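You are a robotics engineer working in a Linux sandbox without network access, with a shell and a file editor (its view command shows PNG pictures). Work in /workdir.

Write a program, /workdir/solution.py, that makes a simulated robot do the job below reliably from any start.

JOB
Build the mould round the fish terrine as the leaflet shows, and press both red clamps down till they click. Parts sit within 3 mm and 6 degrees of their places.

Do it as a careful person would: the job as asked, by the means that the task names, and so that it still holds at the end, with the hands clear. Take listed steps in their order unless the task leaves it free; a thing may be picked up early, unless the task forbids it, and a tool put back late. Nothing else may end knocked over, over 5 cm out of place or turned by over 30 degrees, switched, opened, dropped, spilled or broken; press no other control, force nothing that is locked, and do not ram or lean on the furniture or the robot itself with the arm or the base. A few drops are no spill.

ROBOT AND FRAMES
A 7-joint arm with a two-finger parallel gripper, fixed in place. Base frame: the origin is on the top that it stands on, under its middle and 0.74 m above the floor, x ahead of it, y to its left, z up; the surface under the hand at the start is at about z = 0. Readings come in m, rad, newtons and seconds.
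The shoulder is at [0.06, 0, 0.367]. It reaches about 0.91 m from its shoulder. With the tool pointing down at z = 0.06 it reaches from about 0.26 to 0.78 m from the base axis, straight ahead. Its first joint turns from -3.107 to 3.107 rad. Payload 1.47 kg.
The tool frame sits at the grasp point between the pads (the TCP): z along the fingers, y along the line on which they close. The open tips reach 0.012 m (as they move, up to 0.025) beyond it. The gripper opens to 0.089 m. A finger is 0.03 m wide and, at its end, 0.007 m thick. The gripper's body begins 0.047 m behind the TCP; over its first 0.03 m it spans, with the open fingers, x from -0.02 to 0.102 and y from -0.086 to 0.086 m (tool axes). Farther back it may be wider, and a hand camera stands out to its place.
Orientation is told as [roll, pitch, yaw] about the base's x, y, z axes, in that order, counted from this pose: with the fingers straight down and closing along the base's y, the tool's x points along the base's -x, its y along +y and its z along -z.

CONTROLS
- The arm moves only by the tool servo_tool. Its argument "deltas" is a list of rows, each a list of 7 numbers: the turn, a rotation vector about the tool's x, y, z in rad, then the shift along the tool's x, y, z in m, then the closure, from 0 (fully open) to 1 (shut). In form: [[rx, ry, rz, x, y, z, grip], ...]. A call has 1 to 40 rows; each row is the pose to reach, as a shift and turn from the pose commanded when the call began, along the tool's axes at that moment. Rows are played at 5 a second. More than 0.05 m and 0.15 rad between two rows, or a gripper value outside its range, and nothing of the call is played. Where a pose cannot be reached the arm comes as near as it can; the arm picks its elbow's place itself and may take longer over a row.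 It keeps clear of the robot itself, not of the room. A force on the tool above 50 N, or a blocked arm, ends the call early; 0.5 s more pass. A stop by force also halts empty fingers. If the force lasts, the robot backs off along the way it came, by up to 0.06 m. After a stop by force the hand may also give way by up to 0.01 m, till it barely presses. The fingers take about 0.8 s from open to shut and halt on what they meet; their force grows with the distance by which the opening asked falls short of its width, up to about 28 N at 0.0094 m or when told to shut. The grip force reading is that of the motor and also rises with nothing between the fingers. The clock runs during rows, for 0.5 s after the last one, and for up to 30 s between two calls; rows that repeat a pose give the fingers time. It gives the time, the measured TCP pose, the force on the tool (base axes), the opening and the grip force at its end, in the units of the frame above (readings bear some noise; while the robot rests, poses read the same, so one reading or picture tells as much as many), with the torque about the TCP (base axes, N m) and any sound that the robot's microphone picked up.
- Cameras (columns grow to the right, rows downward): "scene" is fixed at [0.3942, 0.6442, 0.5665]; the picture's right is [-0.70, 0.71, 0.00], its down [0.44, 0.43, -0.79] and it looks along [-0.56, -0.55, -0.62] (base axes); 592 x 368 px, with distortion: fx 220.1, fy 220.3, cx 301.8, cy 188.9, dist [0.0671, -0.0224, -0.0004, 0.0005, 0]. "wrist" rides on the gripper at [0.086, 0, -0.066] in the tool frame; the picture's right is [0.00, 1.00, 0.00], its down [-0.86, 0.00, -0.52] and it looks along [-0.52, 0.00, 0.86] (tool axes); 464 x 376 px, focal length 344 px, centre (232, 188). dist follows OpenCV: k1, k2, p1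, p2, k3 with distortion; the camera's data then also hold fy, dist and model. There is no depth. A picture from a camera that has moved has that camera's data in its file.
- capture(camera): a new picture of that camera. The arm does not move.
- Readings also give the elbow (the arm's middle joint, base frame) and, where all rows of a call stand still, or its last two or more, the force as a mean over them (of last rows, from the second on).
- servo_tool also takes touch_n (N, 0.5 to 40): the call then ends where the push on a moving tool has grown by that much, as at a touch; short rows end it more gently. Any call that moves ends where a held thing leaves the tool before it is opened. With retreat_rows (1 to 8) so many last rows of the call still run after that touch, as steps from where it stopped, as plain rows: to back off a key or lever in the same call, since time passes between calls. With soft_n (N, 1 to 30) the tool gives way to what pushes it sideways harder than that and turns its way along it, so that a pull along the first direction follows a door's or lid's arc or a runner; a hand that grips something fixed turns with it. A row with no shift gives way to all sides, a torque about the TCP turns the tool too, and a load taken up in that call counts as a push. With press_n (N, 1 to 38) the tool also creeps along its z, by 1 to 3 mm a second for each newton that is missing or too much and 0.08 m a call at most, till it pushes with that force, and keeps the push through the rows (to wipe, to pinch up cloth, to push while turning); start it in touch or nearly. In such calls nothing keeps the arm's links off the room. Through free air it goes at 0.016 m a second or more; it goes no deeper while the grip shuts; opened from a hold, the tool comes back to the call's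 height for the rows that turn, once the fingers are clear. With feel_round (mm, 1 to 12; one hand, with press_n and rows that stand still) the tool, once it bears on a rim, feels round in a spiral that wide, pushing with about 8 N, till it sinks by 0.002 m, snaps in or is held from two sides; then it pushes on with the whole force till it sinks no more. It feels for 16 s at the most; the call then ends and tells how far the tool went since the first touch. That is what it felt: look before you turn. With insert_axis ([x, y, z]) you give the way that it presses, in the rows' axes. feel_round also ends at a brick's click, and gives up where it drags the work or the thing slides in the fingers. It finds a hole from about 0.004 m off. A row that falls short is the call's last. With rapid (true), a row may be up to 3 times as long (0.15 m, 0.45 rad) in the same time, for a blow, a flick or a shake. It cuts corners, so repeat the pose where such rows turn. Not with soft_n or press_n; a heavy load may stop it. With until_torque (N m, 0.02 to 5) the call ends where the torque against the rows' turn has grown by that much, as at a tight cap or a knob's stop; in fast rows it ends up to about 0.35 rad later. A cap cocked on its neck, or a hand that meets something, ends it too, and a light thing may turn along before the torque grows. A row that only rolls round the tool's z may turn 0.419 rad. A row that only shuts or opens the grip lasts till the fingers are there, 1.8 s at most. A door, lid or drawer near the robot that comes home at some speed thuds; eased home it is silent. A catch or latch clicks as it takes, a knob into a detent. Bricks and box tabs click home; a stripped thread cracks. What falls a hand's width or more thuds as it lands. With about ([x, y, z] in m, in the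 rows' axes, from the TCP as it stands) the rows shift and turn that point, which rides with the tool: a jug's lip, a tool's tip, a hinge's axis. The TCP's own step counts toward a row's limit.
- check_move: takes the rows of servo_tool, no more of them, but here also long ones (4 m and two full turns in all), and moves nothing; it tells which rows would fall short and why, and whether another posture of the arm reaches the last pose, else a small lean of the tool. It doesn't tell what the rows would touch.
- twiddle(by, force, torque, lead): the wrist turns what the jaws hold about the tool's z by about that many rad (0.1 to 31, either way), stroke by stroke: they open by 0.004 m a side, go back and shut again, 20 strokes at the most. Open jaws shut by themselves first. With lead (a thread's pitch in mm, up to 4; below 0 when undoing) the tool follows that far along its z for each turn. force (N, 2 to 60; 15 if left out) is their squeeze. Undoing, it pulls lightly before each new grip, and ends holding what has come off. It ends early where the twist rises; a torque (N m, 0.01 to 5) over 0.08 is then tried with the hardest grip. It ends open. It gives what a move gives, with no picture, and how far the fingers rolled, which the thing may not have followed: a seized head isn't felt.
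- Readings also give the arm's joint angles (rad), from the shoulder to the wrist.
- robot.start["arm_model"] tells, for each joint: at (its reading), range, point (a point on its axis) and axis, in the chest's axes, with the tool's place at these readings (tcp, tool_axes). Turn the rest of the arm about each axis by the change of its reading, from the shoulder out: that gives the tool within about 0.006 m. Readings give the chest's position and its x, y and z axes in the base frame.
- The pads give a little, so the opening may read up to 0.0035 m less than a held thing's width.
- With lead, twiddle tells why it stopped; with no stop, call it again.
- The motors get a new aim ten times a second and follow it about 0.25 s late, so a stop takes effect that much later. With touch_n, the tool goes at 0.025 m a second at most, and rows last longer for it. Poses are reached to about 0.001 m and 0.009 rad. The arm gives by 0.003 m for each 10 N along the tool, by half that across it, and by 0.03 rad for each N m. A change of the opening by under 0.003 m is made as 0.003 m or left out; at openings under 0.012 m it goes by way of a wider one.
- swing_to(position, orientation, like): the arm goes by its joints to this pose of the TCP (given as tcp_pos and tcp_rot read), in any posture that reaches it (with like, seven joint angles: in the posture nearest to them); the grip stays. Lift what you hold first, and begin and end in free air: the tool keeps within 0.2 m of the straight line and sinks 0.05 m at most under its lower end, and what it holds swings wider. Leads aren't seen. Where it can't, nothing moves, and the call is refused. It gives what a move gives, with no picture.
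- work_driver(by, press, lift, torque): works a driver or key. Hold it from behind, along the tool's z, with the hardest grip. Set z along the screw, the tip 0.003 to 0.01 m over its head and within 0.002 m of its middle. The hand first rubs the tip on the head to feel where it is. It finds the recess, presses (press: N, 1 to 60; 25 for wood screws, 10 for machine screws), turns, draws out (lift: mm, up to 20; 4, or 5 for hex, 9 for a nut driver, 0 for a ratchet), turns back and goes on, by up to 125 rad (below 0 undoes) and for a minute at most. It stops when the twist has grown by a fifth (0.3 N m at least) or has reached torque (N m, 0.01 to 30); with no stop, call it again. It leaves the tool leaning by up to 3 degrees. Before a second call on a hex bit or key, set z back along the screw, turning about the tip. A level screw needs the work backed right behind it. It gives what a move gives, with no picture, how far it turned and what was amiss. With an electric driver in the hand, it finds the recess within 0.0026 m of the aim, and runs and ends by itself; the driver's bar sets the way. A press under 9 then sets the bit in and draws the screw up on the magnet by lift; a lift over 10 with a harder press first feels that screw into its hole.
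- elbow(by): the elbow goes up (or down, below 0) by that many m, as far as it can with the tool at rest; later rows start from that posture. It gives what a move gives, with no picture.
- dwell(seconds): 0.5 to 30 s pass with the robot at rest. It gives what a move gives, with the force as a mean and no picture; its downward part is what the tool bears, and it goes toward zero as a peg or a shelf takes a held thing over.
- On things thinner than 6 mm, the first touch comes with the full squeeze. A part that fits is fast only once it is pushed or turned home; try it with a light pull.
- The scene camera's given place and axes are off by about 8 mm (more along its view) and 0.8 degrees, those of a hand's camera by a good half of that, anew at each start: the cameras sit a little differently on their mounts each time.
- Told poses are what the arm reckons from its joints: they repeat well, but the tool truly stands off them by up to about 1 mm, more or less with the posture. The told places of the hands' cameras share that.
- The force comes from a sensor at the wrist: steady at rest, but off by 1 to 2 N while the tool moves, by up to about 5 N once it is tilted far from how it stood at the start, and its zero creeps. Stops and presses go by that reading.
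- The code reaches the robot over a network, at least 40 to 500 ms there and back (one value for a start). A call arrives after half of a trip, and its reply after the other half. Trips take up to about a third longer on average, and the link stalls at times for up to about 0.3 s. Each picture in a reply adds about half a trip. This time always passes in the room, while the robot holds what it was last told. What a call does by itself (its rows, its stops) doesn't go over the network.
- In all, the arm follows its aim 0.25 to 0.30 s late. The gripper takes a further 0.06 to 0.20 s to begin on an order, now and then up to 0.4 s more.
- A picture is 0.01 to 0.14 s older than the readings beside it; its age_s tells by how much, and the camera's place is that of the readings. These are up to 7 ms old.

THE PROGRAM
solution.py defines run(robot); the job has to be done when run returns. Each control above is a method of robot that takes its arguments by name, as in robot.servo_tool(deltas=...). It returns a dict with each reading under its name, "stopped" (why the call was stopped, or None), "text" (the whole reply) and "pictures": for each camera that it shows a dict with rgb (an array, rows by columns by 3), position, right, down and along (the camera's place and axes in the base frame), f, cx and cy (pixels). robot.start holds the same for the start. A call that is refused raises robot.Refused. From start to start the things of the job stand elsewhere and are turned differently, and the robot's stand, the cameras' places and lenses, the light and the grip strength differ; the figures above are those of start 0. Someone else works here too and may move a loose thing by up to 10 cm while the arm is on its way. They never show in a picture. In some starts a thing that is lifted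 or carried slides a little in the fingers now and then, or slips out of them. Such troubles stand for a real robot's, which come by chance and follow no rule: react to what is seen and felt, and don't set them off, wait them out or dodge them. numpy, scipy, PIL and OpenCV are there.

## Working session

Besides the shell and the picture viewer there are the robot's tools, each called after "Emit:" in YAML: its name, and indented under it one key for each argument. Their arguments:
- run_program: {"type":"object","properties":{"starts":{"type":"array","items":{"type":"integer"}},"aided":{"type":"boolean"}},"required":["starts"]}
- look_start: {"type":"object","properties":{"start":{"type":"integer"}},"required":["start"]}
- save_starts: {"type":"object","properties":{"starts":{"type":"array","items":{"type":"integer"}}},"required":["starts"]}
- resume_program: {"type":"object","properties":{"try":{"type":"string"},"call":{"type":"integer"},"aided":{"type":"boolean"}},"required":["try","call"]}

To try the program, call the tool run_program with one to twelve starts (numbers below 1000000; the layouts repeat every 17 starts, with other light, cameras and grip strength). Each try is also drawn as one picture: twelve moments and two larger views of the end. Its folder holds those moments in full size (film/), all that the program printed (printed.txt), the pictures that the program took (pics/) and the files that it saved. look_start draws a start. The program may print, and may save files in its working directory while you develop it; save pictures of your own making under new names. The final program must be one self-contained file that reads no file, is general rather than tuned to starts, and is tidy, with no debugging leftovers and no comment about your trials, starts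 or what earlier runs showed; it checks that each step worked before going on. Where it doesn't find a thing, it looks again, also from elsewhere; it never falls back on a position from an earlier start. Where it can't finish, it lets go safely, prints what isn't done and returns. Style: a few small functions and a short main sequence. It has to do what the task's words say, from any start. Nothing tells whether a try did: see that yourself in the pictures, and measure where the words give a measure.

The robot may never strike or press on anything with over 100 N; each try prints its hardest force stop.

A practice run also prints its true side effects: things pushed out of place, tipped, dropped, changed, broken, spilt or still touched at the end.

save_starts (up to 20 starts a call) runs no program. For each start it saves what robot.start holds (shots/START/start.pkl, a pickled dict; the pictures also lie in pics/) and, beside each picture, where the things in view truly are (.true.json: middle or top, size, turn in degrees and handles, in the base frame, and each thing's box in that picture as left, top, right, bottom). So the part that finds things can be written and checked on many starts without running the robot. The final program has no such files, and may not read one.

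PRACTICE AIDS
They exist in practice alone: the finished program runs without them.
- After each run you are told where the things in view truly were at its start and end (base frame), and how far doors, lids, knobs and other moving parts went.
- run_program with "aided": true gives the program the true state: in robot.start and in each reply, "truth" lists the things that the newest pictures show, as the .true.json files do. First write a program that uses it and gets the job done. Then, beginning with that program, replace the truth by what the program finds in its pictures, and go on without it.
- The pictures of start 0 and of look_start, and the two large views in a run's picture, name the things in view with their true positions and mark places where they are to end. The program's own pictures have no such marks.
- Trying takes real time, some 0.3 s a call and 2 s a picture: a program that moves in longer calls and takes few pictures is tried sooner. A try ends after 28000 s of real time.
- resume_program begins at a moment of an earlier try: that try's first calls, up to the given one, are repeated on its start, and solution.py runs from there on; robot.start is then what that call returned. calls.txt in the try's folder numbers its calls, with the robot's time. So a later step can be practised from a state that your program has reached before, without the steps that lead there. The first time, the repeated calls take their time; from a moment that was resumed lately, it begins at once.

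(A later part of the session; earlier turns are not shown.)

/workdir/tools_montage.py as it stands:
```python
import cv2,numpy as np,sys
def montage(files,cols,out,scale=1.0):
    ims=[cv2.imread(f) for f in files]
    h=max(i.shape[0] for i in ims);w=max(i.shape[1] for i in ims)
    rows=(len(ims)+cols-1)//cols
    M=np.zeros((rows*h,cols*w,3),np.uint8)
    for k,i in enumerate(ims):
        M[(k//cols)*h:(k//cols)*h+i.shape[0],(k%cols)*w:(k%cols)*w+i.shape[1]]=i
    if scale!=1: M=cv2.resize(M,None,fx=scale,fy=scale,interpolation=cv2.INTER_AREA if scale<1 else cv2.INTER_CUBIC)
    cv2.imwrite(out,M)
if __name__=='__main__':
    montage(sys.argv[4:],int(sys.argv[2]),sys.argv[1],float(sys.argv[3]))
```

View /workdir/v/a.png

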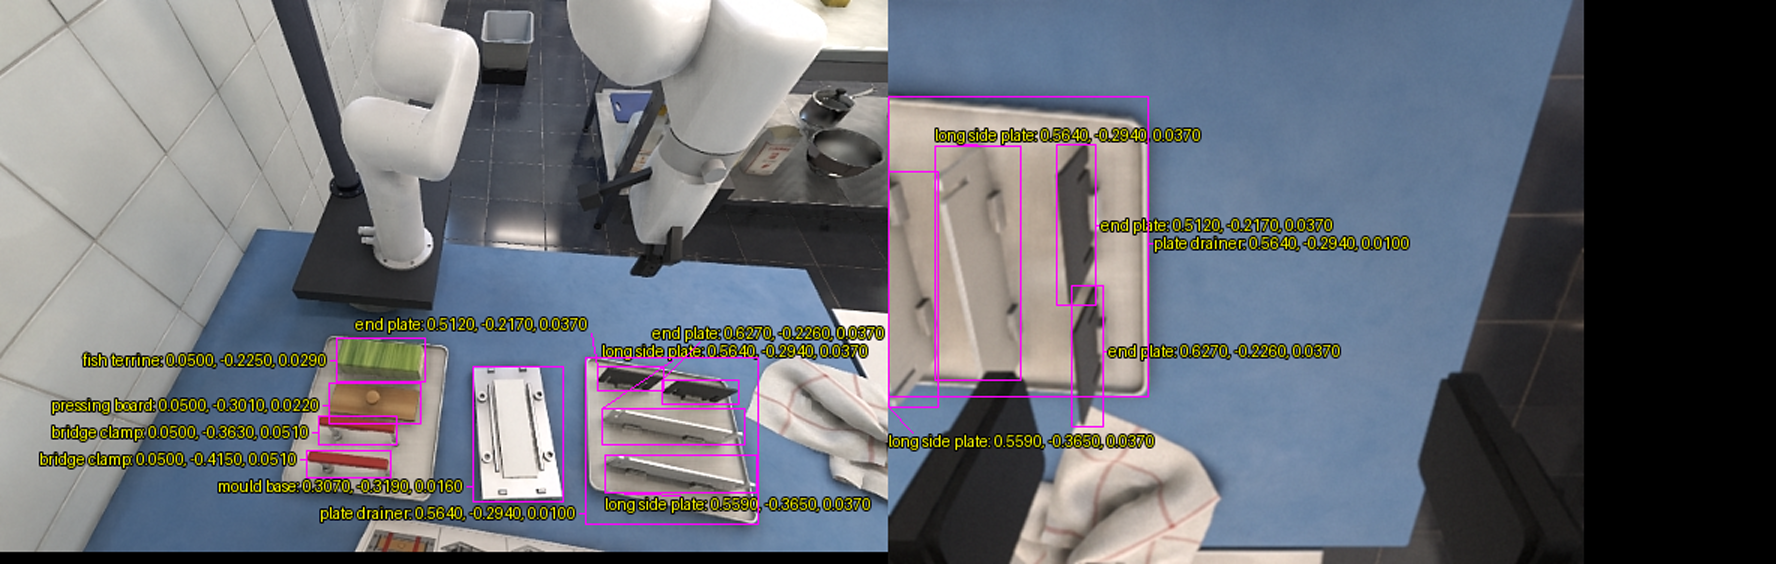

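```bash
cd /workdir && mkdir -p dev && cat > dev/lib0.py <<'E'
import numpy as np, cv2, pickle
from scipy.spatial.transform import Rotation as Rot
R0=np.diag([-1.,1,-1])
CAM_P=np.array([0.086,0,-0.066])
_a=np.array([-0.516,0,0.8566]);_a/=np.linalg.norm(_a)
CAM_R=np.column_stack([[0,1,0],np.cross(_a,[0,1,0]),_a])
def Rz(a): return Rot.from_euler('z',a).as_matrix()
def down(yaw): return Rz(yaw)@R0
class Arm:
    def __init__(s,robot):
        s.r=robot; s.take(robot.start); s.grip=0.; s.n=0
    def take(s,o):
        s.o=o; s.p=np.array(o['tcp_pos']); s.R=Rot.from_euler('xyz',o['tcp_rot']).as_matrix()@R0
        return o
    def rows(s,p,R,grip,step=0.04,turn=0.13):
        d=s.R.T@(np.array(p)-s.p); w=Rot.from_matrix(s.R.T@R).as_rotvec()
        n=int(max(1,np.ceil(np.linalg.norm(d)/step),np.ceil(np.linalg.norm(w)/turn)))
        return [[*(w*k/n),*(d*k/n),grip] for k in range(1,n+1)]
    def move(s,p,R=None,grip=None,step=0.04,turn=0.13,hold=0,**kw):
        if R is None: R=s.R
        if grip is not None: s.grip=grip
        rows=s.rows(p,R,s.grip,step,turn)
        rows+=[rows[-1]]*hold
        o=s.take(s.r.servo_tool(deltas=[[float(x) for x in r] for r in rows[:40]],**kw))
        print('move',np.round(p,4),'->',s.p,o['tcp_rot'],'F',o['contact_force'],'op',o['opening'],o['stopped'],list(o.get('pictures',{})),o['joint angles'])
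        return o
    def shot(s,name=None):
        o=s.r.capture(camera='wrist'); pic=o['pictures']['wrist']
        if name:
            pickle.dump(dict(pic=pic,p=s.p,R=s.R,truth=o.get('truth')),open(name+'.pkl','wb'))
        return pic
def campose(target,along,dist,right):
    along=np.array(along,float);along/=np.linalg.norm(along)
    right=np.array(right,float);right-=along*(right@along);right/=np.linalg.norm(right)
    Rc=np.column_stack([right,np.cross(along,right),along])
    R=Rc@CAM_R.T
    return np.array(target)-dist*along-R@CAM_P,R
E
cat dev/lib0.py > solution.py; cat >> solution.py <<'E'
def run(robot):
    a=Arm(robot)
    print(robot.start.get('truth'))
    c=np.array([0.549,-0.272,0.133]); yaw=np.radians(-135)
    ux=np.array([np.cos(yaw),np.sin(yaw),0]); n=np.array([-0.707,0.707,0])
    t=np.radians(28); N=n*np.cos(t)+np.array([0,0,np.sin(t)]); up=-n*np.sin(t)+np.array([0,0,np.cos(t)])
    c=c+n*0.028
    a.move([0.3,-0.1,0.38],down(np.radians(-45)))
    p,R=campose(c,-N+np.array([0,0,-0.6]),0.42,-ux)
    o=a.move(p,R); print(o['text'])
    a.shot('all')
    for v in (0.04,-0.07):
        for u in ((-0.15,-0.05,0.05,0.15) if v>0 else (0.15,0.05,-0.05,-0.15)):
            p,R=campose(c+u*ux+v*up,-N+np.array([0,0,-0.9]),0.225,-ux)
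            a.move(p,R); a.shot()
E
```

```text
(no output)
```

Emit:
run_program:
  starts: [0]
  aided: true

```text
start 0: the program ran to its end; ended at 24 s after 19 calls; force stops 0; side effects: none; picture: runs/003_start0/film.png
truly, at the start (base frame, m): mould base middle [0.338, -0.028, 0.016], turned -141.0 degrees; long side plate middle [0.549, 0.131, 0.037], turned -135.0 degrees; end plate middle [0.538, 0.223, 0.037], turned -135.0 degrees; long side plate middle [0.6, 0.08, 0.037], turned -135.0 degrees; end plate middle [0.457, 0.141, 0.037], turned -135.0 degrees; fish terrine middle [0.124, -0.194, 0.029], turned -135.0 degrees; pressing board middle [0.178, -0.248, 0.022], turned -135.0 degrees; bridge clamp middle [0.221, -0.292, 0.051], turned -45.0 degrees; bridge clamp middle [0.258, -0.328, 0.051], turned -45.0 degrees; terrine tray middle [0.186, -0.257, 0.009], turned -135.0 degrees; terrine mould leaflet middle [0.549, -0.272, 0.133], turned -135.0 degrees
truly, at the end (base frame, m): mould base middle [0.338, -0.028, 0.016], turned -141.0 degrees; long side plate middle [0.549, 0.131, 0.037], turned -135.0 degrees; end plate middle [0.538, 0.223, 0.037], turned -135.0 degrees; long side plate middle [0.6, 0.08, 0.037], turned -135.0 degrees; end plate middle [0.457, 0.141, 0.037], turned -135.0 degrees; fish terrine middle [0.124, -0.194, 0.029], turned -135.0 degrees; pressing board middle [0.178, -0.248, 0.022], turned -135.0 degrees; bridge clamp middle [0.221, -0.292, 0.051], turned -45.0 degrees; bridge clamp middle [0.258, -0.328, 0.051], turned -45.0 degrees; terrine mould leaflet middle [0.549, -0.272, 0.133], turned -135.0 degrees; plate drainer middle [0.549, 0.131, 0.01], turned -135.0 degrees
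0.093], 'yaw': -45.0, 'tilt': 3, 'foot_top_z': [0.004, 0.097]}, {'name': 'terrine tray', 'centre': [0.186, -0.257, 0.009], 'size': [0.25, 0.27, 0.018], 'yaw': -135.0, 'tilt': 0, 'foot_top_z': [0.0, 0.018]}, {'name': 'terrine mould leaflet', 'centre': [0.549, -0.272, 0.133], 'size': [0.42, 0.193, 0.265], 'yaw': -135.0, 'tilt': 0, 'foot_top_z': [0.0, 0.265]}]
move [ 0.3  -0.1   0.38] -> [ 0.3005 -0.1001  0.3801] [0.0, 0.002, -0.785] F [0.2, 0.1, 0.5] op 0.0889 None [] [-1.831, -1.374, 0.733, 2.435, 0.766, 1.902, 2.573]
move [ 0.4072 -0.1302  0.4043] -> [ 0.4068 -0.1305  0.4046] [-0.005, -0.143, -0.784] F [-0.1, 0.4, 0.5] op 0.0889 None [] [-1.967, -1.302, 0.876, 2.203, 0.967, 1.787, 2.697]
t: 5.0
tcp_pos: [0.4068, -0.1305, 0.4046]
tcp_rot: [-0.005, -0.143, -0.784]
contact_force: [-0.1, 0.4, 0.5]
torque: [-0.05, -0.01, 0.0]
opening: 0.0889
gripper_force: 0.1
joint angles: [-1.967, -1.302, 0.876, 2.203, 0.967, 1.787, 2.697]
elbow: [0.2029, 0.2369, 0.4769]
joints allow a turn about the tool's z of: [0.524, -6.283]
chest position: [-0.0, -0.0, 0.3669]
chest axes: [[1.0, 0.0, 0.0], [0.0, 1.0, 0.0], [0.0, 0.0, 1.0]]
move [ 0.6245 -0.1354  0.2941] -> [ 0.6254 -0.1357  0.2959] [0.002, -0.037, -0.789] F [0.5, 0.3, -0.1] op 0.0889 None [] [-2.426, -1.269, 1.407, 1.557, 1.274, 1.696, 3.04]
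move [ 0.5538 -0.2061  0.2941] -> [ 0.5539 -0.2057  0.2944] [0.007, -0.029, -0.787] F [0.0, 0.3, 0.2] op 0.0889 None [] [-2.442, -1.253, 1.367, 1.766, 1.234, 1.674, 2.808]
move [ 0.4831 -0.2768  0.2941] -> [ 0.4835 -0.2779  0.2937] [-0.002, -0.028, -0.784] F [-0.1, -0.1, 0.0] op 0.0889 None [] [-2.534, -1.23, 1.346, 1.885, 1.189, 1.641, 2.592]
move [ 0.4124 -0.3475  0.2941] -> [ 0.412  -0.3476  0.2943] [-0.002, -0.035, -0.78] F [-0.3, 0.1, 0.2] op 0.0889 None [] [-2.684, -1.189, 1.347, 1.941, 1.159, 1.602, 2.384]
move [ 0.3759 -0.311   0.197 ] -> [ 0.376  -0.3104  0.197 ] [0.0, -0.029, -0.787] F [0.3, 0.3, 0.4] op 0.0889 None [] [-2.532, -1.293, 1.47, 2.234, 1.312, 1.459, 2.302]
move [ 0.4466 -0.2403  0.197 ] -> [ 0.447  -0.2404  0.1971] [-0.003, -0.03, -0.789] F [0.2, 0.3, 0.6] op 0.0889 None [] [-2.349, -1.325, 1.473, 2.183, 1.326, 1.482, 2.534]
move [ 0.5173 -0.1696  0.197 ] -> [ 0.518  -0.1691  0.1969] [0.0, -0.03, -0.784] F [-0.1, -0.2, 0.2] op 0.0889 None [] [-2.239, -1.346, 1.492, 2.061, 1.347, 1.508, 2.761]
move [ 0.588  -0.0989  0.197 ] -> [ 0.5869 -0.0994  0.1972] [0.002, -0.03, -0.784] F [0.1, -0.4, 0.2] op 0.0889 None [] [-2.21, -1.367, 1.518, 1.866, 1.367, 1.532, 2.986]
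```

```bash
cd /workdir && ls -R runs/003_start0 | head -70; cat runs/003_start0/calls.txt | head; cd runs/003_start0/pics; python3 ../../../tools_montage.py /workdir/v/a.png 3 1.3 $(ls *wrist.png | tail -9)
```

```text
runs/003_start0:
all.pkl
calls.txt
film
film.png
pics
printed.txt
solution.py

runs/003_start0/film:
00_0s.png
01_0s.png
02_5s.png
03_5s.png
04_10s.png
05_10s.png
06_17s.png
07_17s.png
08_24s.png
09_24s.png
10_24s.png
11_24s.png

runs/003_start0/pics:
000_scene.json
000_scene.png
000_wrist.json
000_wrist.png
004_wrist.json
004_wrist.png
006_wrist.json
006_wrist.png
009_wrist.json
009_wrist.png
011_wrist.json
011_wrist.png
013_wrist.json
013_wrist.png
016_wrist.json
016_wrist.png
018_wrist.json
018_wrist.png
020_wrist.json
020_wrist.png
023_wrist.json
023_wrist.png
1 3.5 s servo_tool
2 5.0 s servo_tool
3 5.5 s capture
4 8.2 s servo_tool
5 8.6 s capture
6 10.3 s servo_tool
7 10.8 s capture
8 12.6 s servo_tool
9 13.0 s capture
10 14.7 s servo_tool
```

View /workdir/v/a.png

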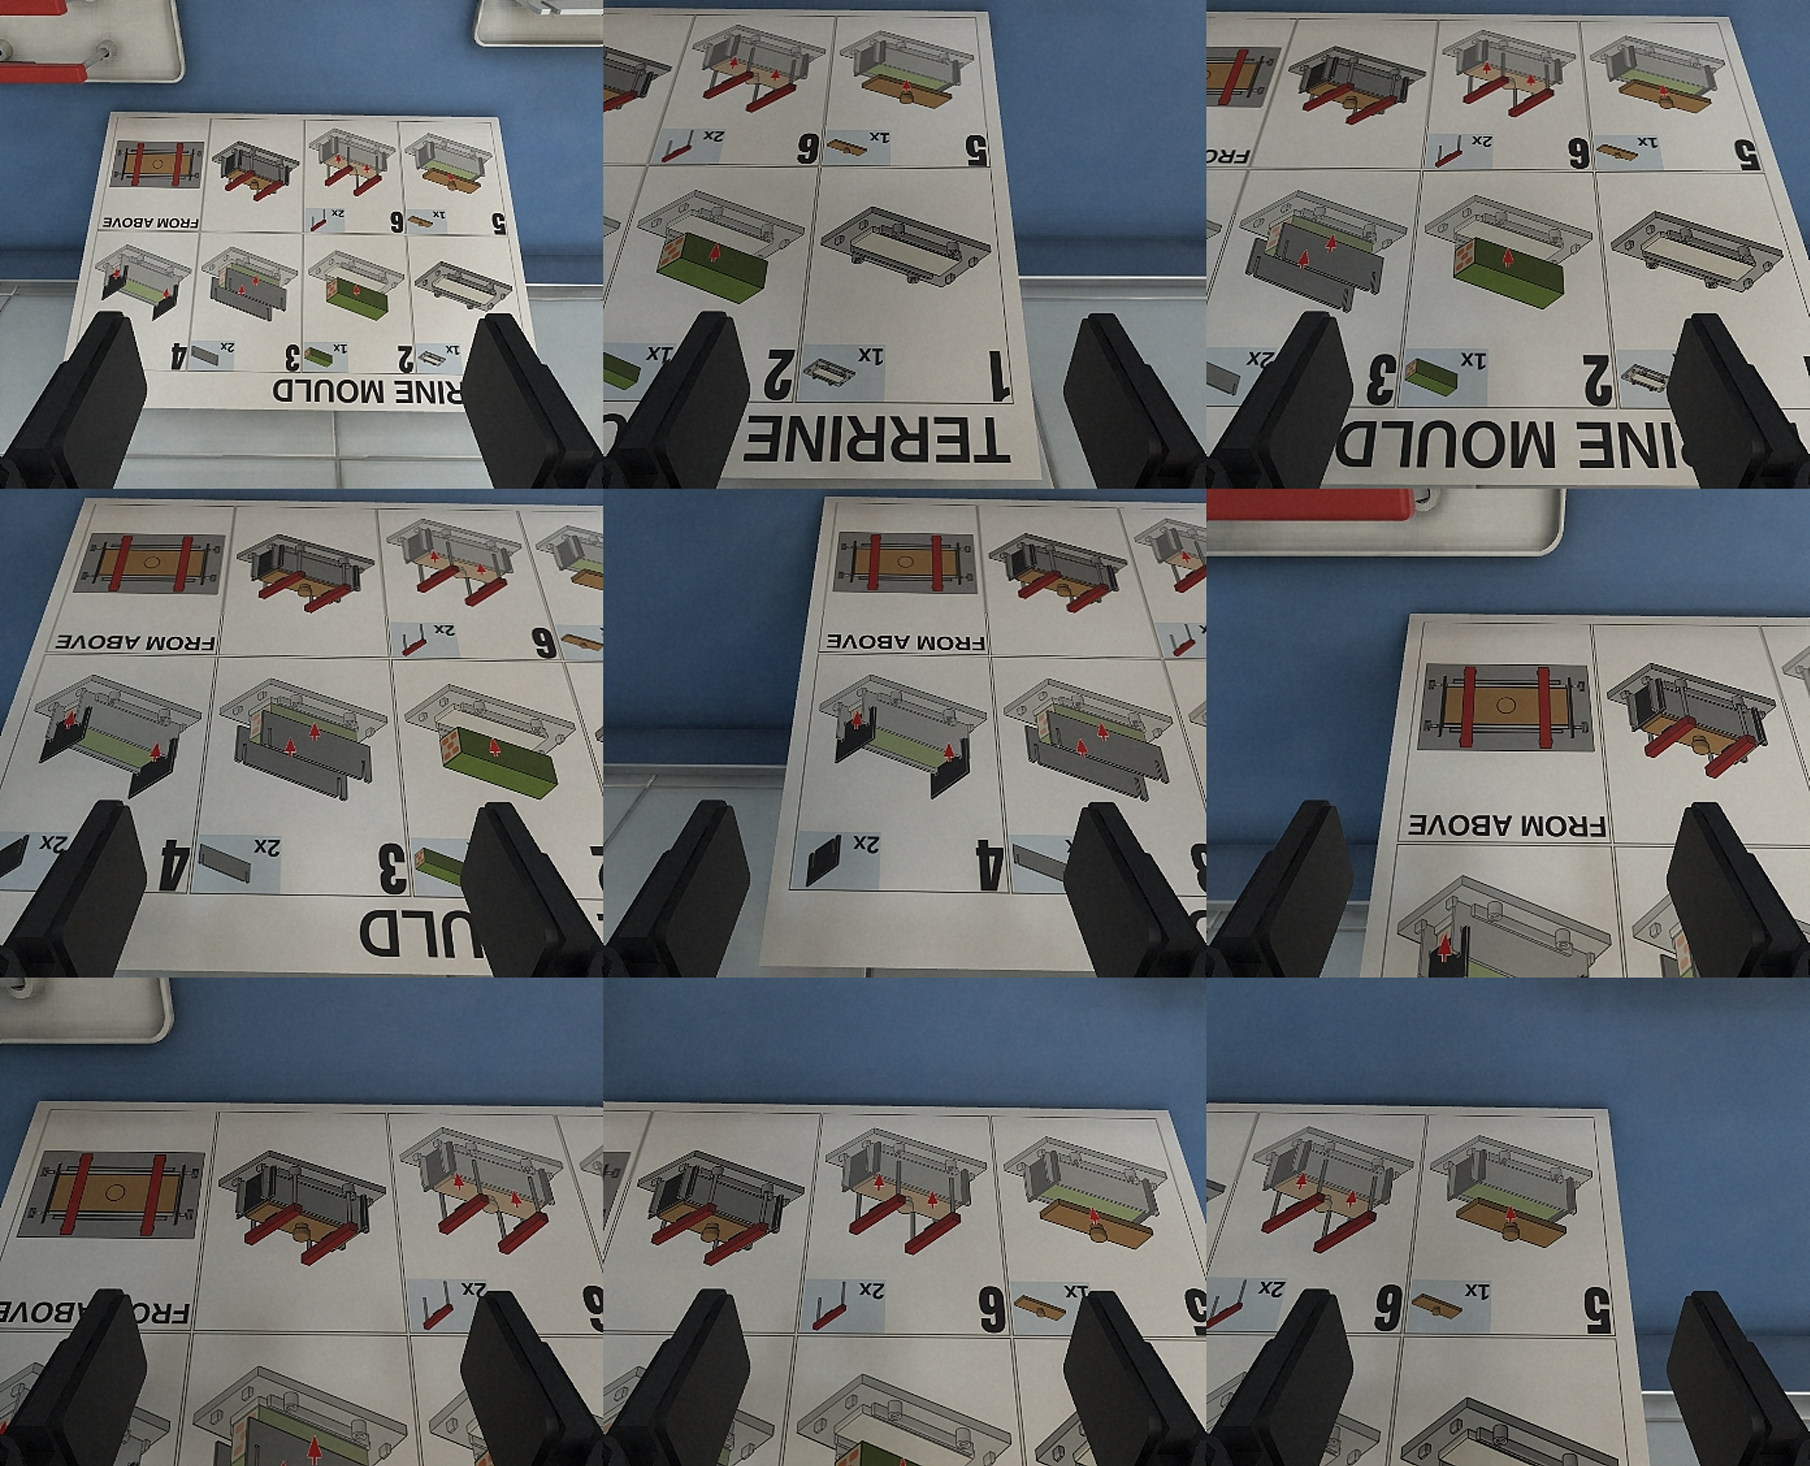

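```bash
cd /workdir && cat dev/lib0.py > solution.py; cat >> solution.py <<'E'
def run(robot):
    a=Arm(robot)
    def look(name,c,hd,el,dist):
        # hd: heading of the view, el: angle under the horizon
        hd=np.radians(hd);el=np.radians(el)
        al=[np.cos(hd)*np.cos(el),np.sin(hd)*np.cos(el),-np.sin(el)]
        p,R=campose(c,al,dist,[-np.sin(hd),np.cos(hd),0])
        if name[-1]=='0': a.move([a.p[0],a.p[1],0.25]);a.move([p[0],p[1],0.25],R)
        a.move(p,R,hold=1); a.move(p,R,hold=1); a.shot(name)
    B=np.array([0.338,-0.028,0.016]); y=np.radians(39); ux=np.array([np.cos(y),np.sin(y),0]); uy=np.array([-np.sin(y),np.cos(y),0])
    look('b0',B,39,90,0.30)
    look('b1',B+0.06*ux,39,90,0.19)
    look('b2',B-0.06*ux,39,90,0.19)
    look('b3',B,39,55,0.26)
    look('c0',B,129,90,0.26)
    look('c1',B,129,50,0.24)
    look('c2',B+0.06*ux,129,50,0.19)
    look('c3',B-0.06*ux,129,50,0.19)
    look('d0',B,-51,90,0.26)
    look('d1',B,-51,45,0.24)
    look('d2',B+0.06*ux,-51,45,0.2)
    D=np.array([0.549,0.131,0.037])
    look('e0',D,45,90,0.34)
    look('e1',D,45,60,0.30)
    look('e2',D,0,55,0.30)
    look('e3',D,-45,45,0.30)
    look('e4',[0.538,0.223,0.037],-45,40,0.2)
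    look('e5',[0.6,0.182,0.037],-45,50,0.22)
    T=np.array([0.24,-0.31,0.05])
    look('f0',T,-45,90,0.3)
    look('f1',T,-45,55,0.27)
    look('g0',T,-135,60,0.27)
E
```

```text
(no output)
```

Emit:
run_program:
  starts: [0]

```text
start 0: the program ran to its end; ended at 112 s after 72 calls; force stops 0; side effects: none; picture: runs/004_start0/film.png
truly, at the start (base frame, m): mould base middle [0.338, -0.028, 0.016], turned -141.0 degrees; long side plate middle [0.549, 0.131, 0.037], turned -135.0 degrees; end plate middle [0.538, 0.223, 0.037], turned -135.0 degrees; long side plate middle [0.6, 0.08, 0.037], turned -135.0 degrees; end plate middle [0.457, 0.141, 0.037], turned -135.0 degrees; fish terrine middle [0.124, -0.194, 0.029], turned -135.0 degrees; pressing board middle [0.178, -0.248, 0.022], turned -135.0 degrees; bridge clamp middle [0.221, -0.292, 0.051], turned -45.0 degrees; bridge clamp middle [0.258, -0.328, 0.051], turned -45.0 degrees; terrine tray middle [0.186, -0.257, 0.009], turned -135.0 degrees; terrine mould leaflet middle [0.549, -0.272, 0.133], turned -135.0 degrees
truly, at the end (base frame, m): mould base middle [0.338, -0.028, 0.016], turned -141.0 degrees; long side plate middle [0.549, 0.131, 0.037], turned -135.0 degrees; end plate middle [0.538, 0.223, 0.037], turned -135.0 degrees; long side plate middle [0.6, 0.08, 0.037], turned -135.0 degrees; end plate middle [0.457, 0.141, 0.037], turned -135.0 degrees; fish terrine middle [0.124, -0.194, 0.029], turned -135.0 degrees; pressing board middle [0.178, -0.248, 0.022], turned -135.0 degrees; bridge clamp middle [0.221, -0.292, 0.051], turned -45.0 degrees; bridge clamp middle [0.258, -0.328, 0.051], turned -45.0 degrees; terrine tray middle [0.186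, -0.257, 0.009], turned -135.0 degrees; terrine mould leaflet middle [0.549, -0.272, 0.133], turned -135.0 degrees
.2064] [0.002, -0.246, -0.784] F [0.5, -0.1, 0.7] op 0.0889 None [] [-0.702, 1.557, 1.805, 2.187, -1.621, 1.909, -0.909]
move [0.5023 0.2587 0.131 ] -> [0.5025 0.2584 0.131 ] [0.0, -0.33, -0.787] F [0.6, 0.3, 0.0] op 0.0889 None [] [-0.508, 1.588, 1.613, 2.026, -1.819, 1.833, -0.876]
move [0.5023 0.2587 0.131 ] -> [0.5017 0.259  0.131 ] [0.002, -0.328, -0.787] F [0.4, 0.1, 0.2] op 0.0889 None [] [-0.508, 1.588, 1.613, 2.028, -1.819, 1.833, -0.874]
move [0.5673 0.2147 0.1537] -> [0.5681 0.2147 0.1535] [0.003, -0.157, -0.782] F [0.5, 0.4, 0.7] op 0.0889 None [] [-0.613, 1.627, 1.696, 1.857, -1.737, 1.77, -1.145]
move [0.5673 0.2147 0.1537] -> [0.5675 0.2153 0.1539] [-0.005, -0.159, -0.78] F [0.2, 0.2, 0.5] op 0.0889 None [] [-0.604, 1.621, 1.695, 1.85, -1.73, 1.777, -1.145]
move [0.5675 0.2153 0.25  ] -> [0.5671 0.2148 0.2502] [-0.005, -0.159, -0.78] F [0.7, -0.1, 0.6] op 0.0889 None [] [-0.564, 1.506, 1.854, 1.78, -1.593, 1.904, -1.164]
move [ 0.268 -0.338  0.25 ] -> [ 0.2652 -0.3371  0.2486] [0.0, 0.546, -0.794] F [-0.6, 0.5, -0.1] op 0.0889 None [] [-1.963, 1.674, 1.955, 1.765, -1.178, 2.393, -2.323]
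move [ 0.268  -0.338   0.2491] -> [ 0.2688 -0.3377  0.2482] [-0.002, 0.545, -0.784] F [-0.8, 0.4, 0.2] op 0.0889 None [] [-1.951, 1.669, 1.953, 1.758, -1.183, 2.393, -2.33]
move [ 0.268  -0.338   0.2491] -> [ 0.2679 -0.3384  0.2495] [-0.002, 0.545, -0.784] F [-0.7, 0.3, 0.2] op 0.0889 None [] [-1.953, 1.667, 1.955, 1.756, -1.182, 2.395, -2.334]
move [ 0.1944 -0.2644  0.2112] -> [ 0.1951 -0.264   0.2103] [0.007, -0.072, -0.785] F [0.0, 0.4, 0.4] op 0.0889 None [] [-2.805, 1.857, 1.929, 2.723, -1.403, 1.916, -2.464]
move [ 0.1944 -0.2644  0.2112] -> [ 0.1939 -0.2641  0.2116] [-0.002, -0.07, -0.784] F [0.5, 0.1, 0.5] op 0.0889 None [] [-2.815, 1.822, 1.93, 2.724, -1.391, 1.892, -2.468]
move [ 0.1939 -0.2641  0.25  ] -> [ 0.1939 -0.2643  0.2504] [-0.002, -0.074, -0.785] F [0.1, 0.0, 0.2] op 0.0889 None [] [-2.756, 1.77, 2.068, 2.667, -1.262, 1.918, -2.442]
move [ 0.2755 -0.2745  0.25  ] -> [ 0.2754 -0.275   0.2492] [-0.003, 0.016, -2.361] F [0.2, 0.3, 0.5] op 0.0889 None [] [-2.503, 1.415, 1.939, 2.461, -1.171, 1.667, -0.771]
move [ 0.2755 -0.2745  0.2162] -> [ 0.2758 -0.2737  0.2166] [0.002, 0.023, -2.353] F [0.3, 0.0, 0.3] op 0.0889 None [] [-2.519, 1.454, 1.852, 2.506, -1.26, 1.623, -0.773]
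move [ 0.2755 -0.2745  0.2162] -> [ 0.2754 -0.275   0.2166] [0.002, 0.014, -2.353] F [0.3, 0.4, 0.2] op 0.0889 None [] [-2.517, 1.449, 1.852, 2.506, -1.262, 1.625, -0.771]
```

```bash
cd /workdir && cat > dev/show.py <<'E'
import sys,pickle,cv2,numpy as np
def load(run,name):
    import glob
    return pickle.load(open(glob.glob(f'/workdir/runs/{run}*/{name}.pkl')[0],'rb'))
def grid(ims,cols,out,scale=1):
    h=max(i.shape[0] for i in ims);w=max(i.shape[1] for i in ims)
    rows=(len(ims)+cols-1)//cols
    M=np.zeros((rows*h,cols*w,3),np.uint8)
    for k,i in enumerate(ims):
        M[(k//cols)*h:(k//cols)*h+i.shape[0],(k%cols)*w:(k%cols)*w+i.shape[1]]=i
    if scale!=1: M=cv2.resize(M,None,fx=scale,fy=scale,interpolation=cv2.INTER_AREA if scale<1 else cv2.INTER_CUBIC)
    cv2.imwrite(out,M[...,::-1])
if __name__=='__main__':
    run,cols,sc=sys.argv[1],int(sys.argv[2]),float(sys.argv[3])
    ims=[]
    for n in sys.argv[4:]:
        i=load(run,n)['pic']['rgb'].copy(); cv2.putText(i,n,(3,14),0,0.5,(255,255,0),1); ims.append(i)
    grid(ims,cols,'/workdir/v/a.png',sc)
E
python3 dev/show.py 004 3 1.3 b0 b1 b3 c0 c1 c2 d0 d1 d2
```

```text
(no output)
```

View /workdir/v/a.png

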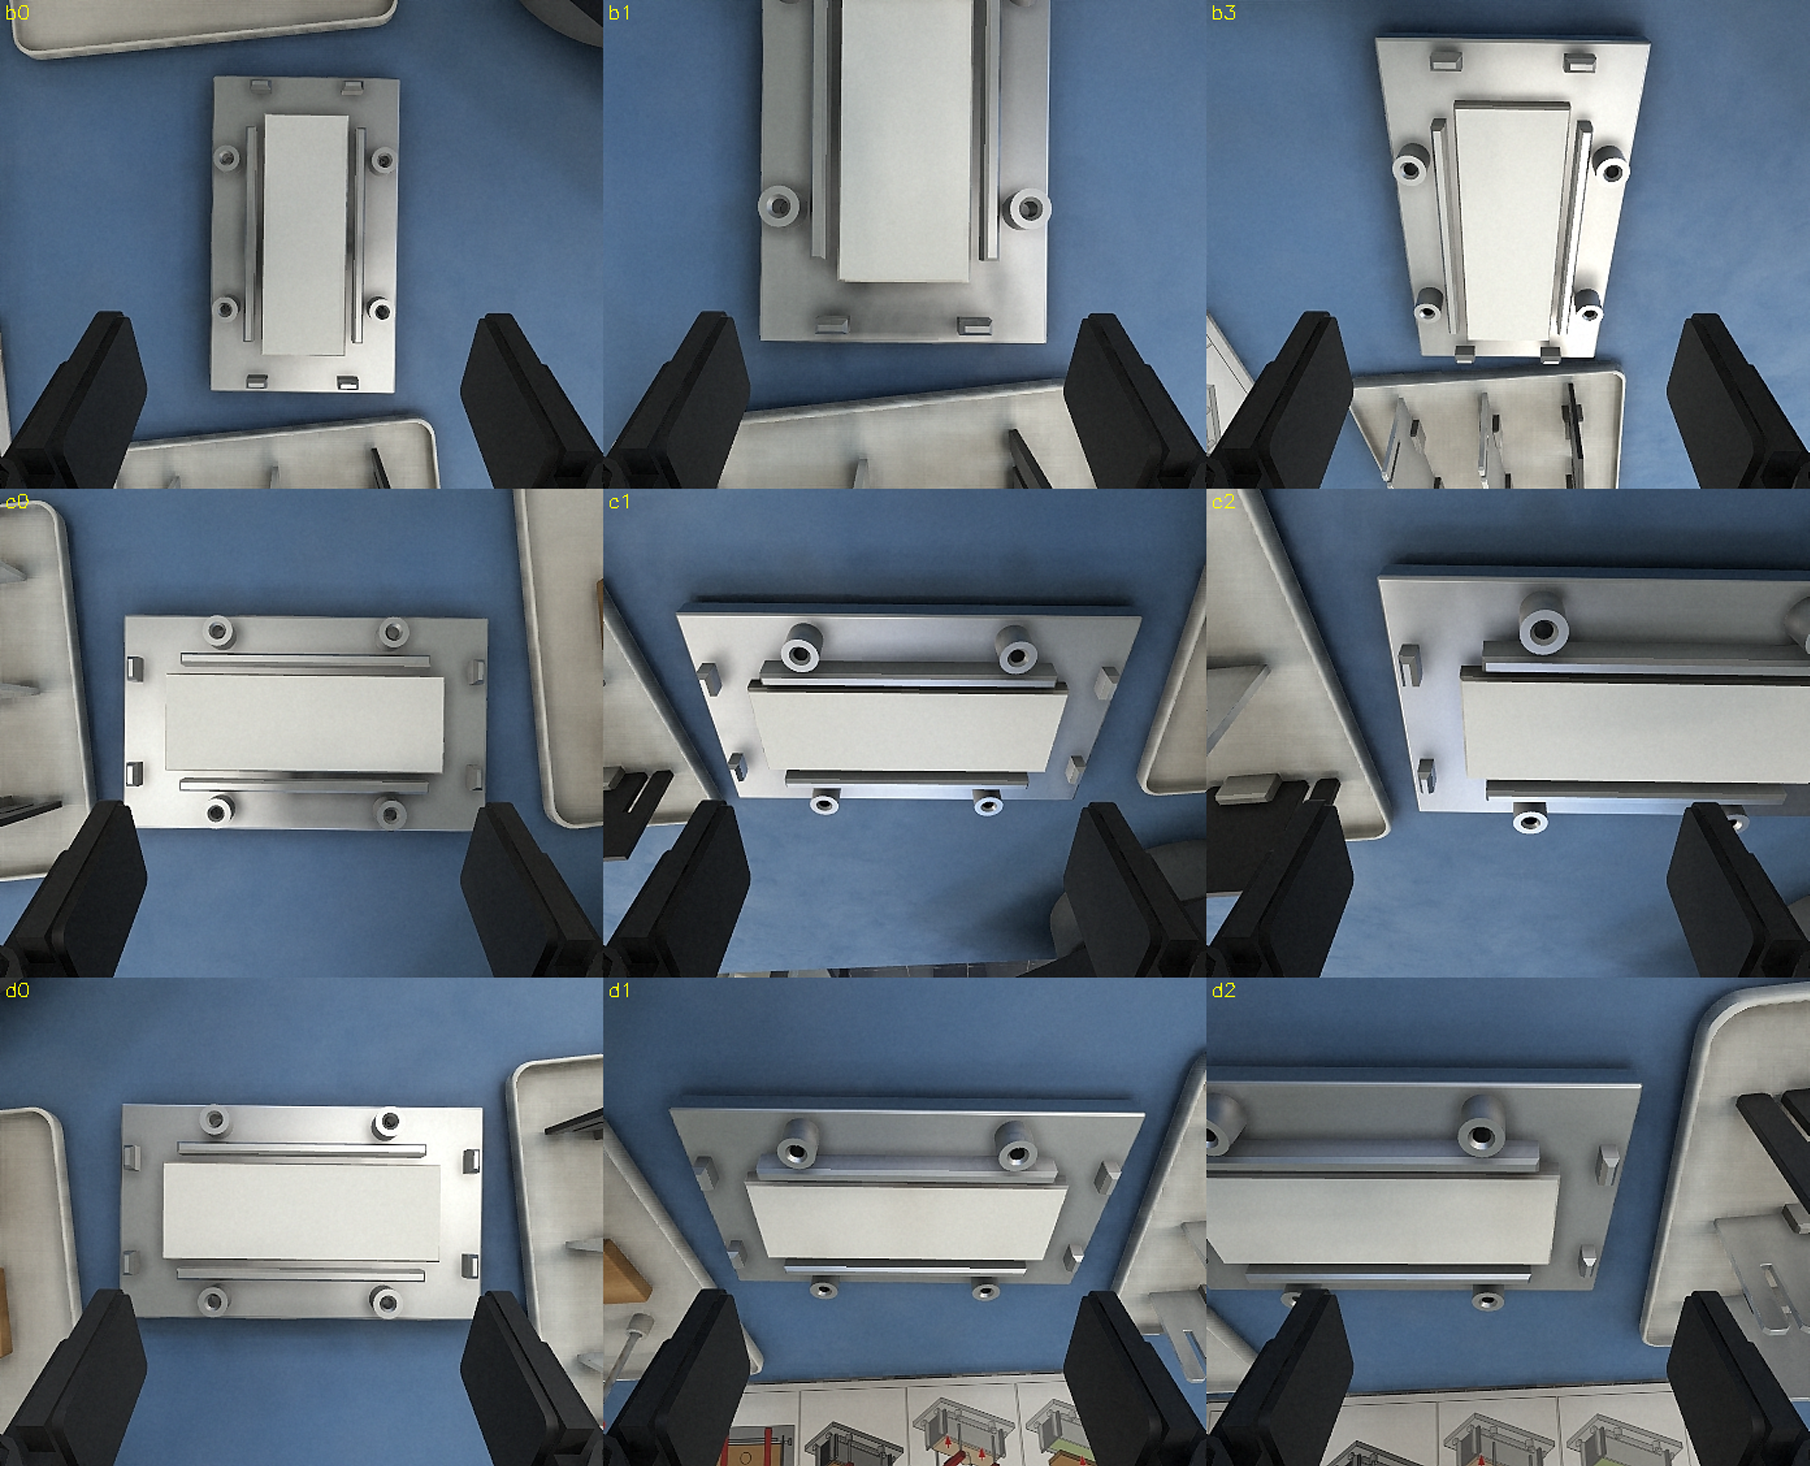

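```bash
cd /workdir && python3 dev/show.py 004 3 1.3 e0 e1 e2 e3 e4 e5 f0 f1 g0
```

```text
(no output)
```

View /workdir/v/a.png

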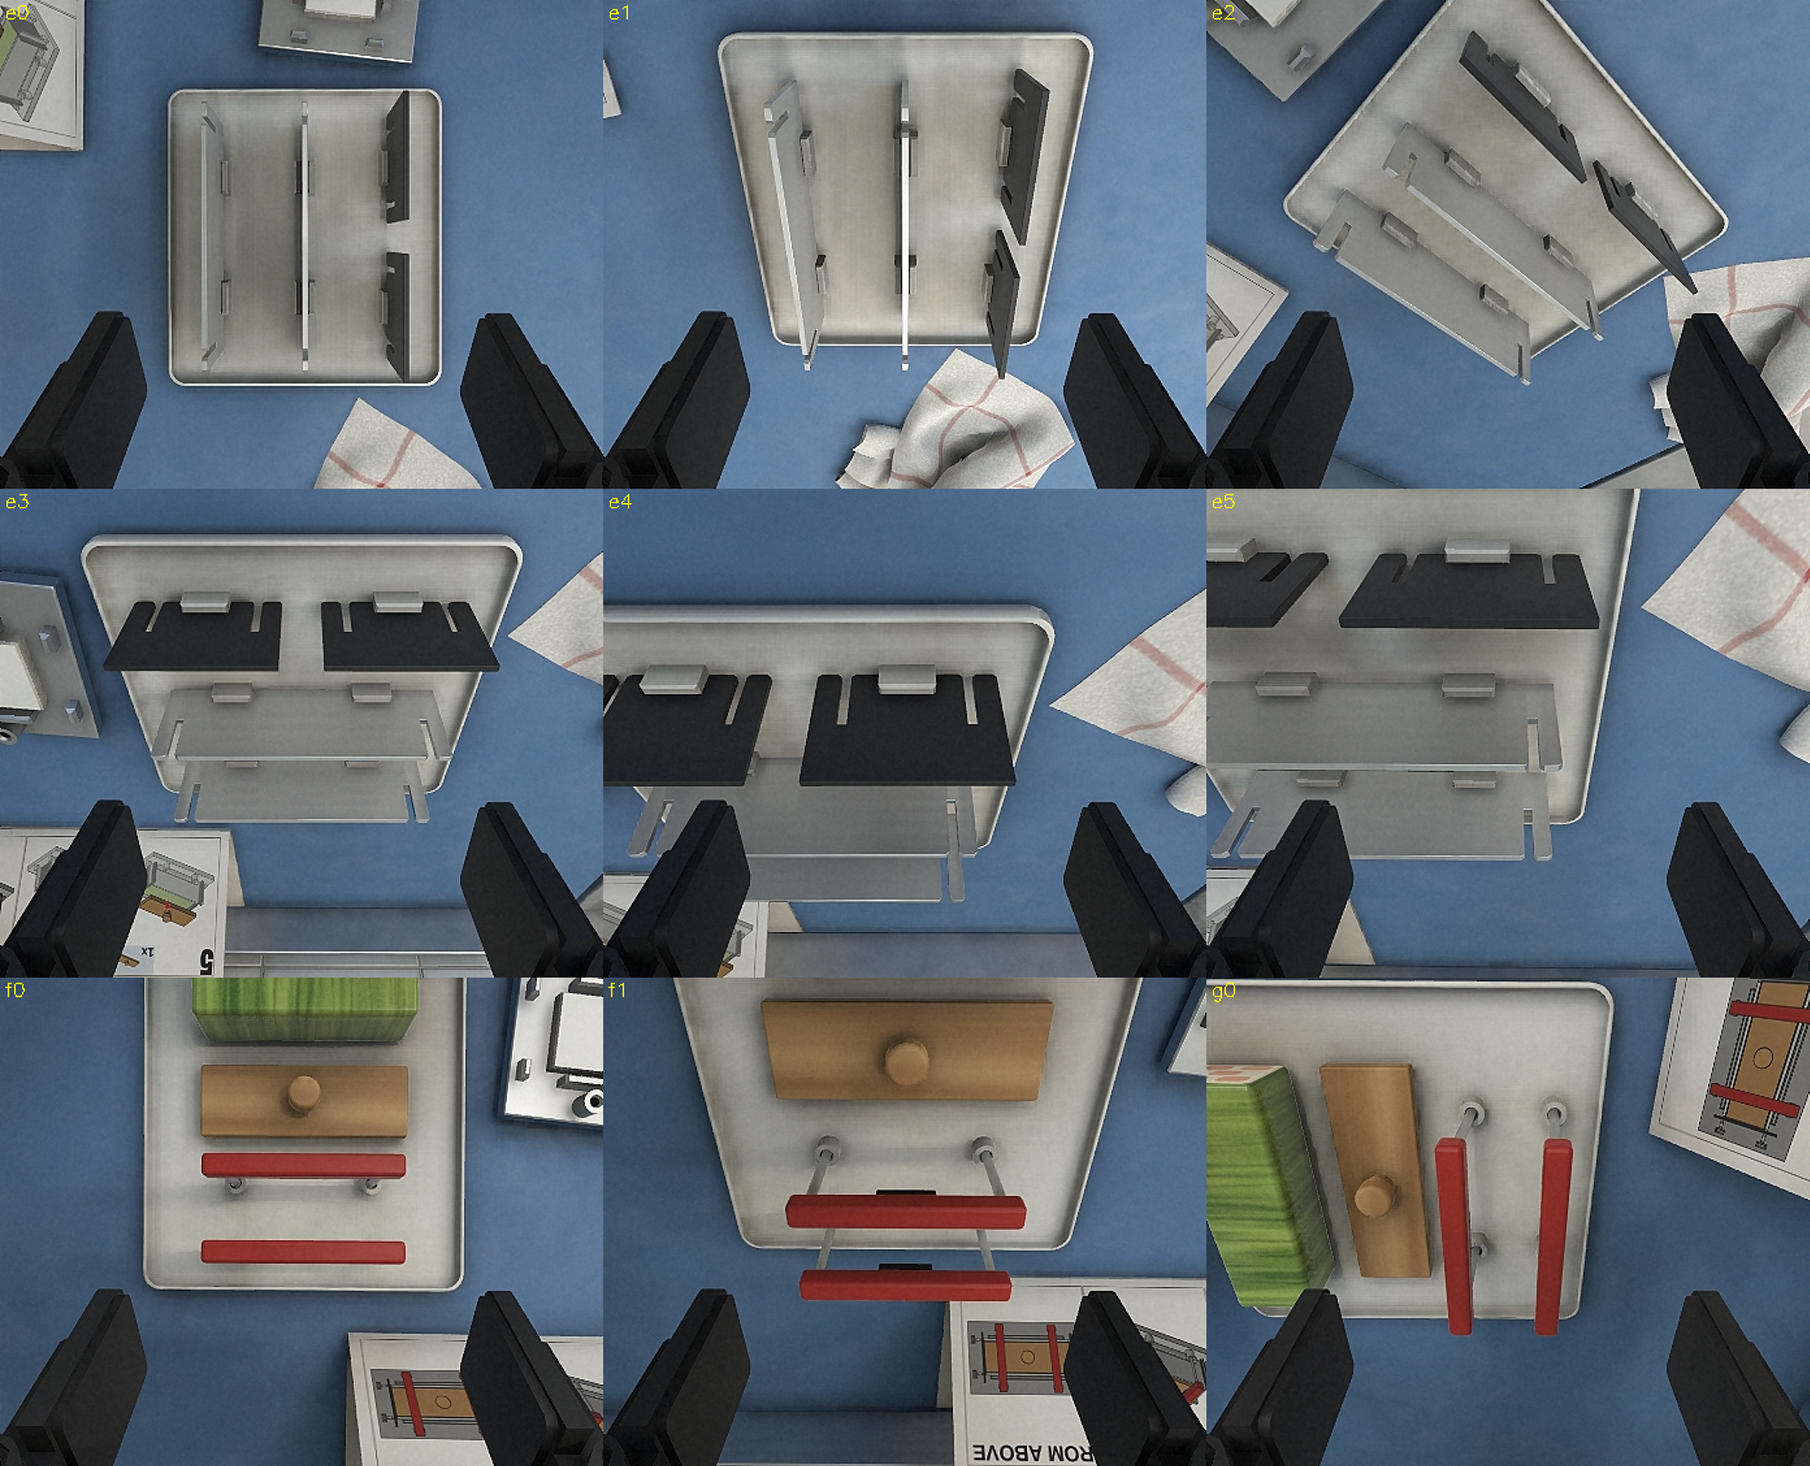

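```bash
cd /workdir && cat > dev/fit0.py <<'E'
import numpy as np,cv2,sys
sys.path.insert(0,'/workdir/dev')
from show import load,grid
from scipy.spatial.transform import Rotation as Rot
from scipy.optimize import least_squares
def cam(pic,d):
    R=np.column_stack([pic['right'],pic['down'],pic['along']]);u,_,v=np.linalg.svd(R);R=u@v
    return pic['position']+R@d[:3],R@Rot.from_rotvec(d[3:6]).as_matrix()
def proj(pic,d,P):
    p,R=cam(pic,d);q=(P-p)@R
    return q[...,:2]/q[...,2:]*pic['f']+np.array([pic['cx'],pic['cy']])-0.5
def place(x,y,a,P):
    return np.asarray(P)@Rot.from_euler('z',a).as_matrix().T+np.array([x,y,0])
def rect(hx,hy,z,n=20,cx=0,cy=0):
    t=np.linspace(-.92,.92,n);o=np.ones(n);P=[];T=[]
    for s in(-1,1):
        P+=[np.c_[t*hx,s*hy*o,z*o],np.c_[s*hx*o,t*hy,z*o]];T+=[np.tile([1,0,0],(n,1)),np.tile([0,1,0],(n,1))]
    return np.vstack(P)+[cx,cy,0],np.vstack(T)*1.
def circ(cx,cy,r,z,n=16):
    a=np.arange(n)*2*np.pi/n
    return np.c_[cx+r*np.cos(a),cy+r*np.sin(a),np.full(n,z)],np.c_[-np.sin(a),np.cos(a),0*a]
def find(img,uv,t,r):
    t=t/np.linalg.norm(t,axis=1)[:,None];n=np.c_[-t[:,1],t[:,0]]
    s=np.arange(-r-1,r+1.01,.25)
    pr=0
    for k in(-1,0,1):
        g=(uv[:,None]+k*t[:,None]+s[None,:,None]*n[:,None]).astype(np.float32)
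        pr=pr+cv2.remap(img,g[...,0],g[...,1],cv2.INTER_CUBIC,borderMode=cv2.BORDER_REPLICATE)/3
    G=np.linalg.norm(pr[:,4:]-pr[:,:-4],axis=2);s=s[2:-2]
    k=np.clip(np.argmax(G*np.exp(-.5*(s/r)**2),1),1,len(s)-2);i=np.arange(len(k))
    a,b,c=G[i,k-1],G[i,k],G[i,k+1]
    off=s[k]+.25*np.clip(.5*(a-c)/np.minimum(a-2*b+c,-1e-6),-1,1)
    ok=(b>12)&(uv[:,0]>3)&(uv[:,0]<460)&(uv[:,1]>3)&(uv[:,1]<372)&~((uv[:,1]>235)&(abs(uv[:,0]-232)>112))
    return uv+off[:,None]*n,n,ok
def fit(pics,model,x0,radii,free=None,prior=None):
    x=np.array(x0,float); free=np.arange(len(x)) if free is None else np.array(free)
    imgs=[p['rgb'].astype(np.float32) for p in pics]
    for r in radii:
        obs=[]
        for k,(p,im) in enumerate(zip(pics,imgs)):
            d,P,T=model(x,k);uv=proj(p,d,P);obs.append(find(im,uv,proj(p,d,P+1e-4*T)-uv,r))
        def res(z):
            y=x.copy();y[free]=z;out=[]
            for k,(p,(m,n,ok)) in enumerate(zip(pics,obs)):
                d,P,T=model(y,k);out.append(((proj(p,d,P)-m)*n).sum(1)[ok])
            return np.concatenate(out)
        s=least_squares(res,x[free],loss='cauchy',f_scale=max(.4,r/6),x_scale=1e-3);x[free]=s.x
    print('med',np.median(abs(s.fun)),len(s.fun))
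    return x
def ortho(pic,d,org,ex,ey,w,h,res):
    X,Y=np.meshgrid(np.arange(-w,w,res)+res/2,np.arange(h,-h,-res)-res/2)
    uv=proj(pic,d,np.array(org)+X[...,None]*ex+Y[...,None]*ey).astype(np.float32)
    return cv2.remap(pic['rgb'],uv[...,0],uv[...,1],cv2.INTER_CUBIC)
E
cat > dev/m1.py <<'E'
from fit0 import *
names='b0 b1 b2 b3 c0 c1 c2 c3 d0 d1 d2'.split()
pics=[load('004',n)['pic'] for n in names]
np.set_printoptions(precision=5,suppress=True,linewidth=150)
def model(x,k):
    parts=[rect(.11,.065,x[9]),rect(x[10],x[11],x[12])]+[circ(a*x[13],b*x[14],x[15],x[16]) for a in(-1,1) for b in(-1,1)]
    P=np.vstack([p[0] for p in parts]);T=np.vstack([p[1] for p in parts])
    return x[:6],place(*x[6:9],P),place(0,0,x[8],T)
x=np.array([0]*6+[.338,-.028,np.radians(39),.008,.08,.0275,.018,.048,.049,.009,.032])
top=[0,4,8]
x=fit([pics[i] for i in top],lambda x,k:tuple([model(x,k)[0]]+[m[:80] for m in model(x,k)[1:]]),x,[12,8,5,3],free=[0,1,2,5,6,7,8]);print(x)
x=fit(pics,model,x,[5,4,3,2,2,1.5,1.5]);print(x)
np.save('/workdir/dev/x0.npy',x)
ims=[]
for k in (1,6,10,3):
    im=cv2.resize(pics[k]['rgb'],None,fx=2,fy=2,interpolation=cv2.INTER_CUBIC);d,P,T=model(x,k)
    for u in proj(pics[k],d,P): cv2.circle(im,tuple(np.round(u*2+.5).astype(int)),1,(255,0,0),-1)
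    ims.append(im[:600])
grid(ims,2,'/workdir/v/a.png')
E
cd dev && python3 m1.py
```

```text
med 0.2522931322901564 220
[-0.00336  0.00427 -0.00534  0.       0.       0.34623  0.33695 -0.02828  0.32255  0.008    0.08     0.0275   0.018    0.048    0.049    0.009
  0.032  ]
med 0.537093232076786 1352
[-0.00344  0.00427 -0.00571 -0.0005   0.00248  0.23938  0.33702 -0.02834  0.42892  0.00849  0.08083  0.02773  0.01903  0.04922  0.0488   0.00579
  0.02836]
```

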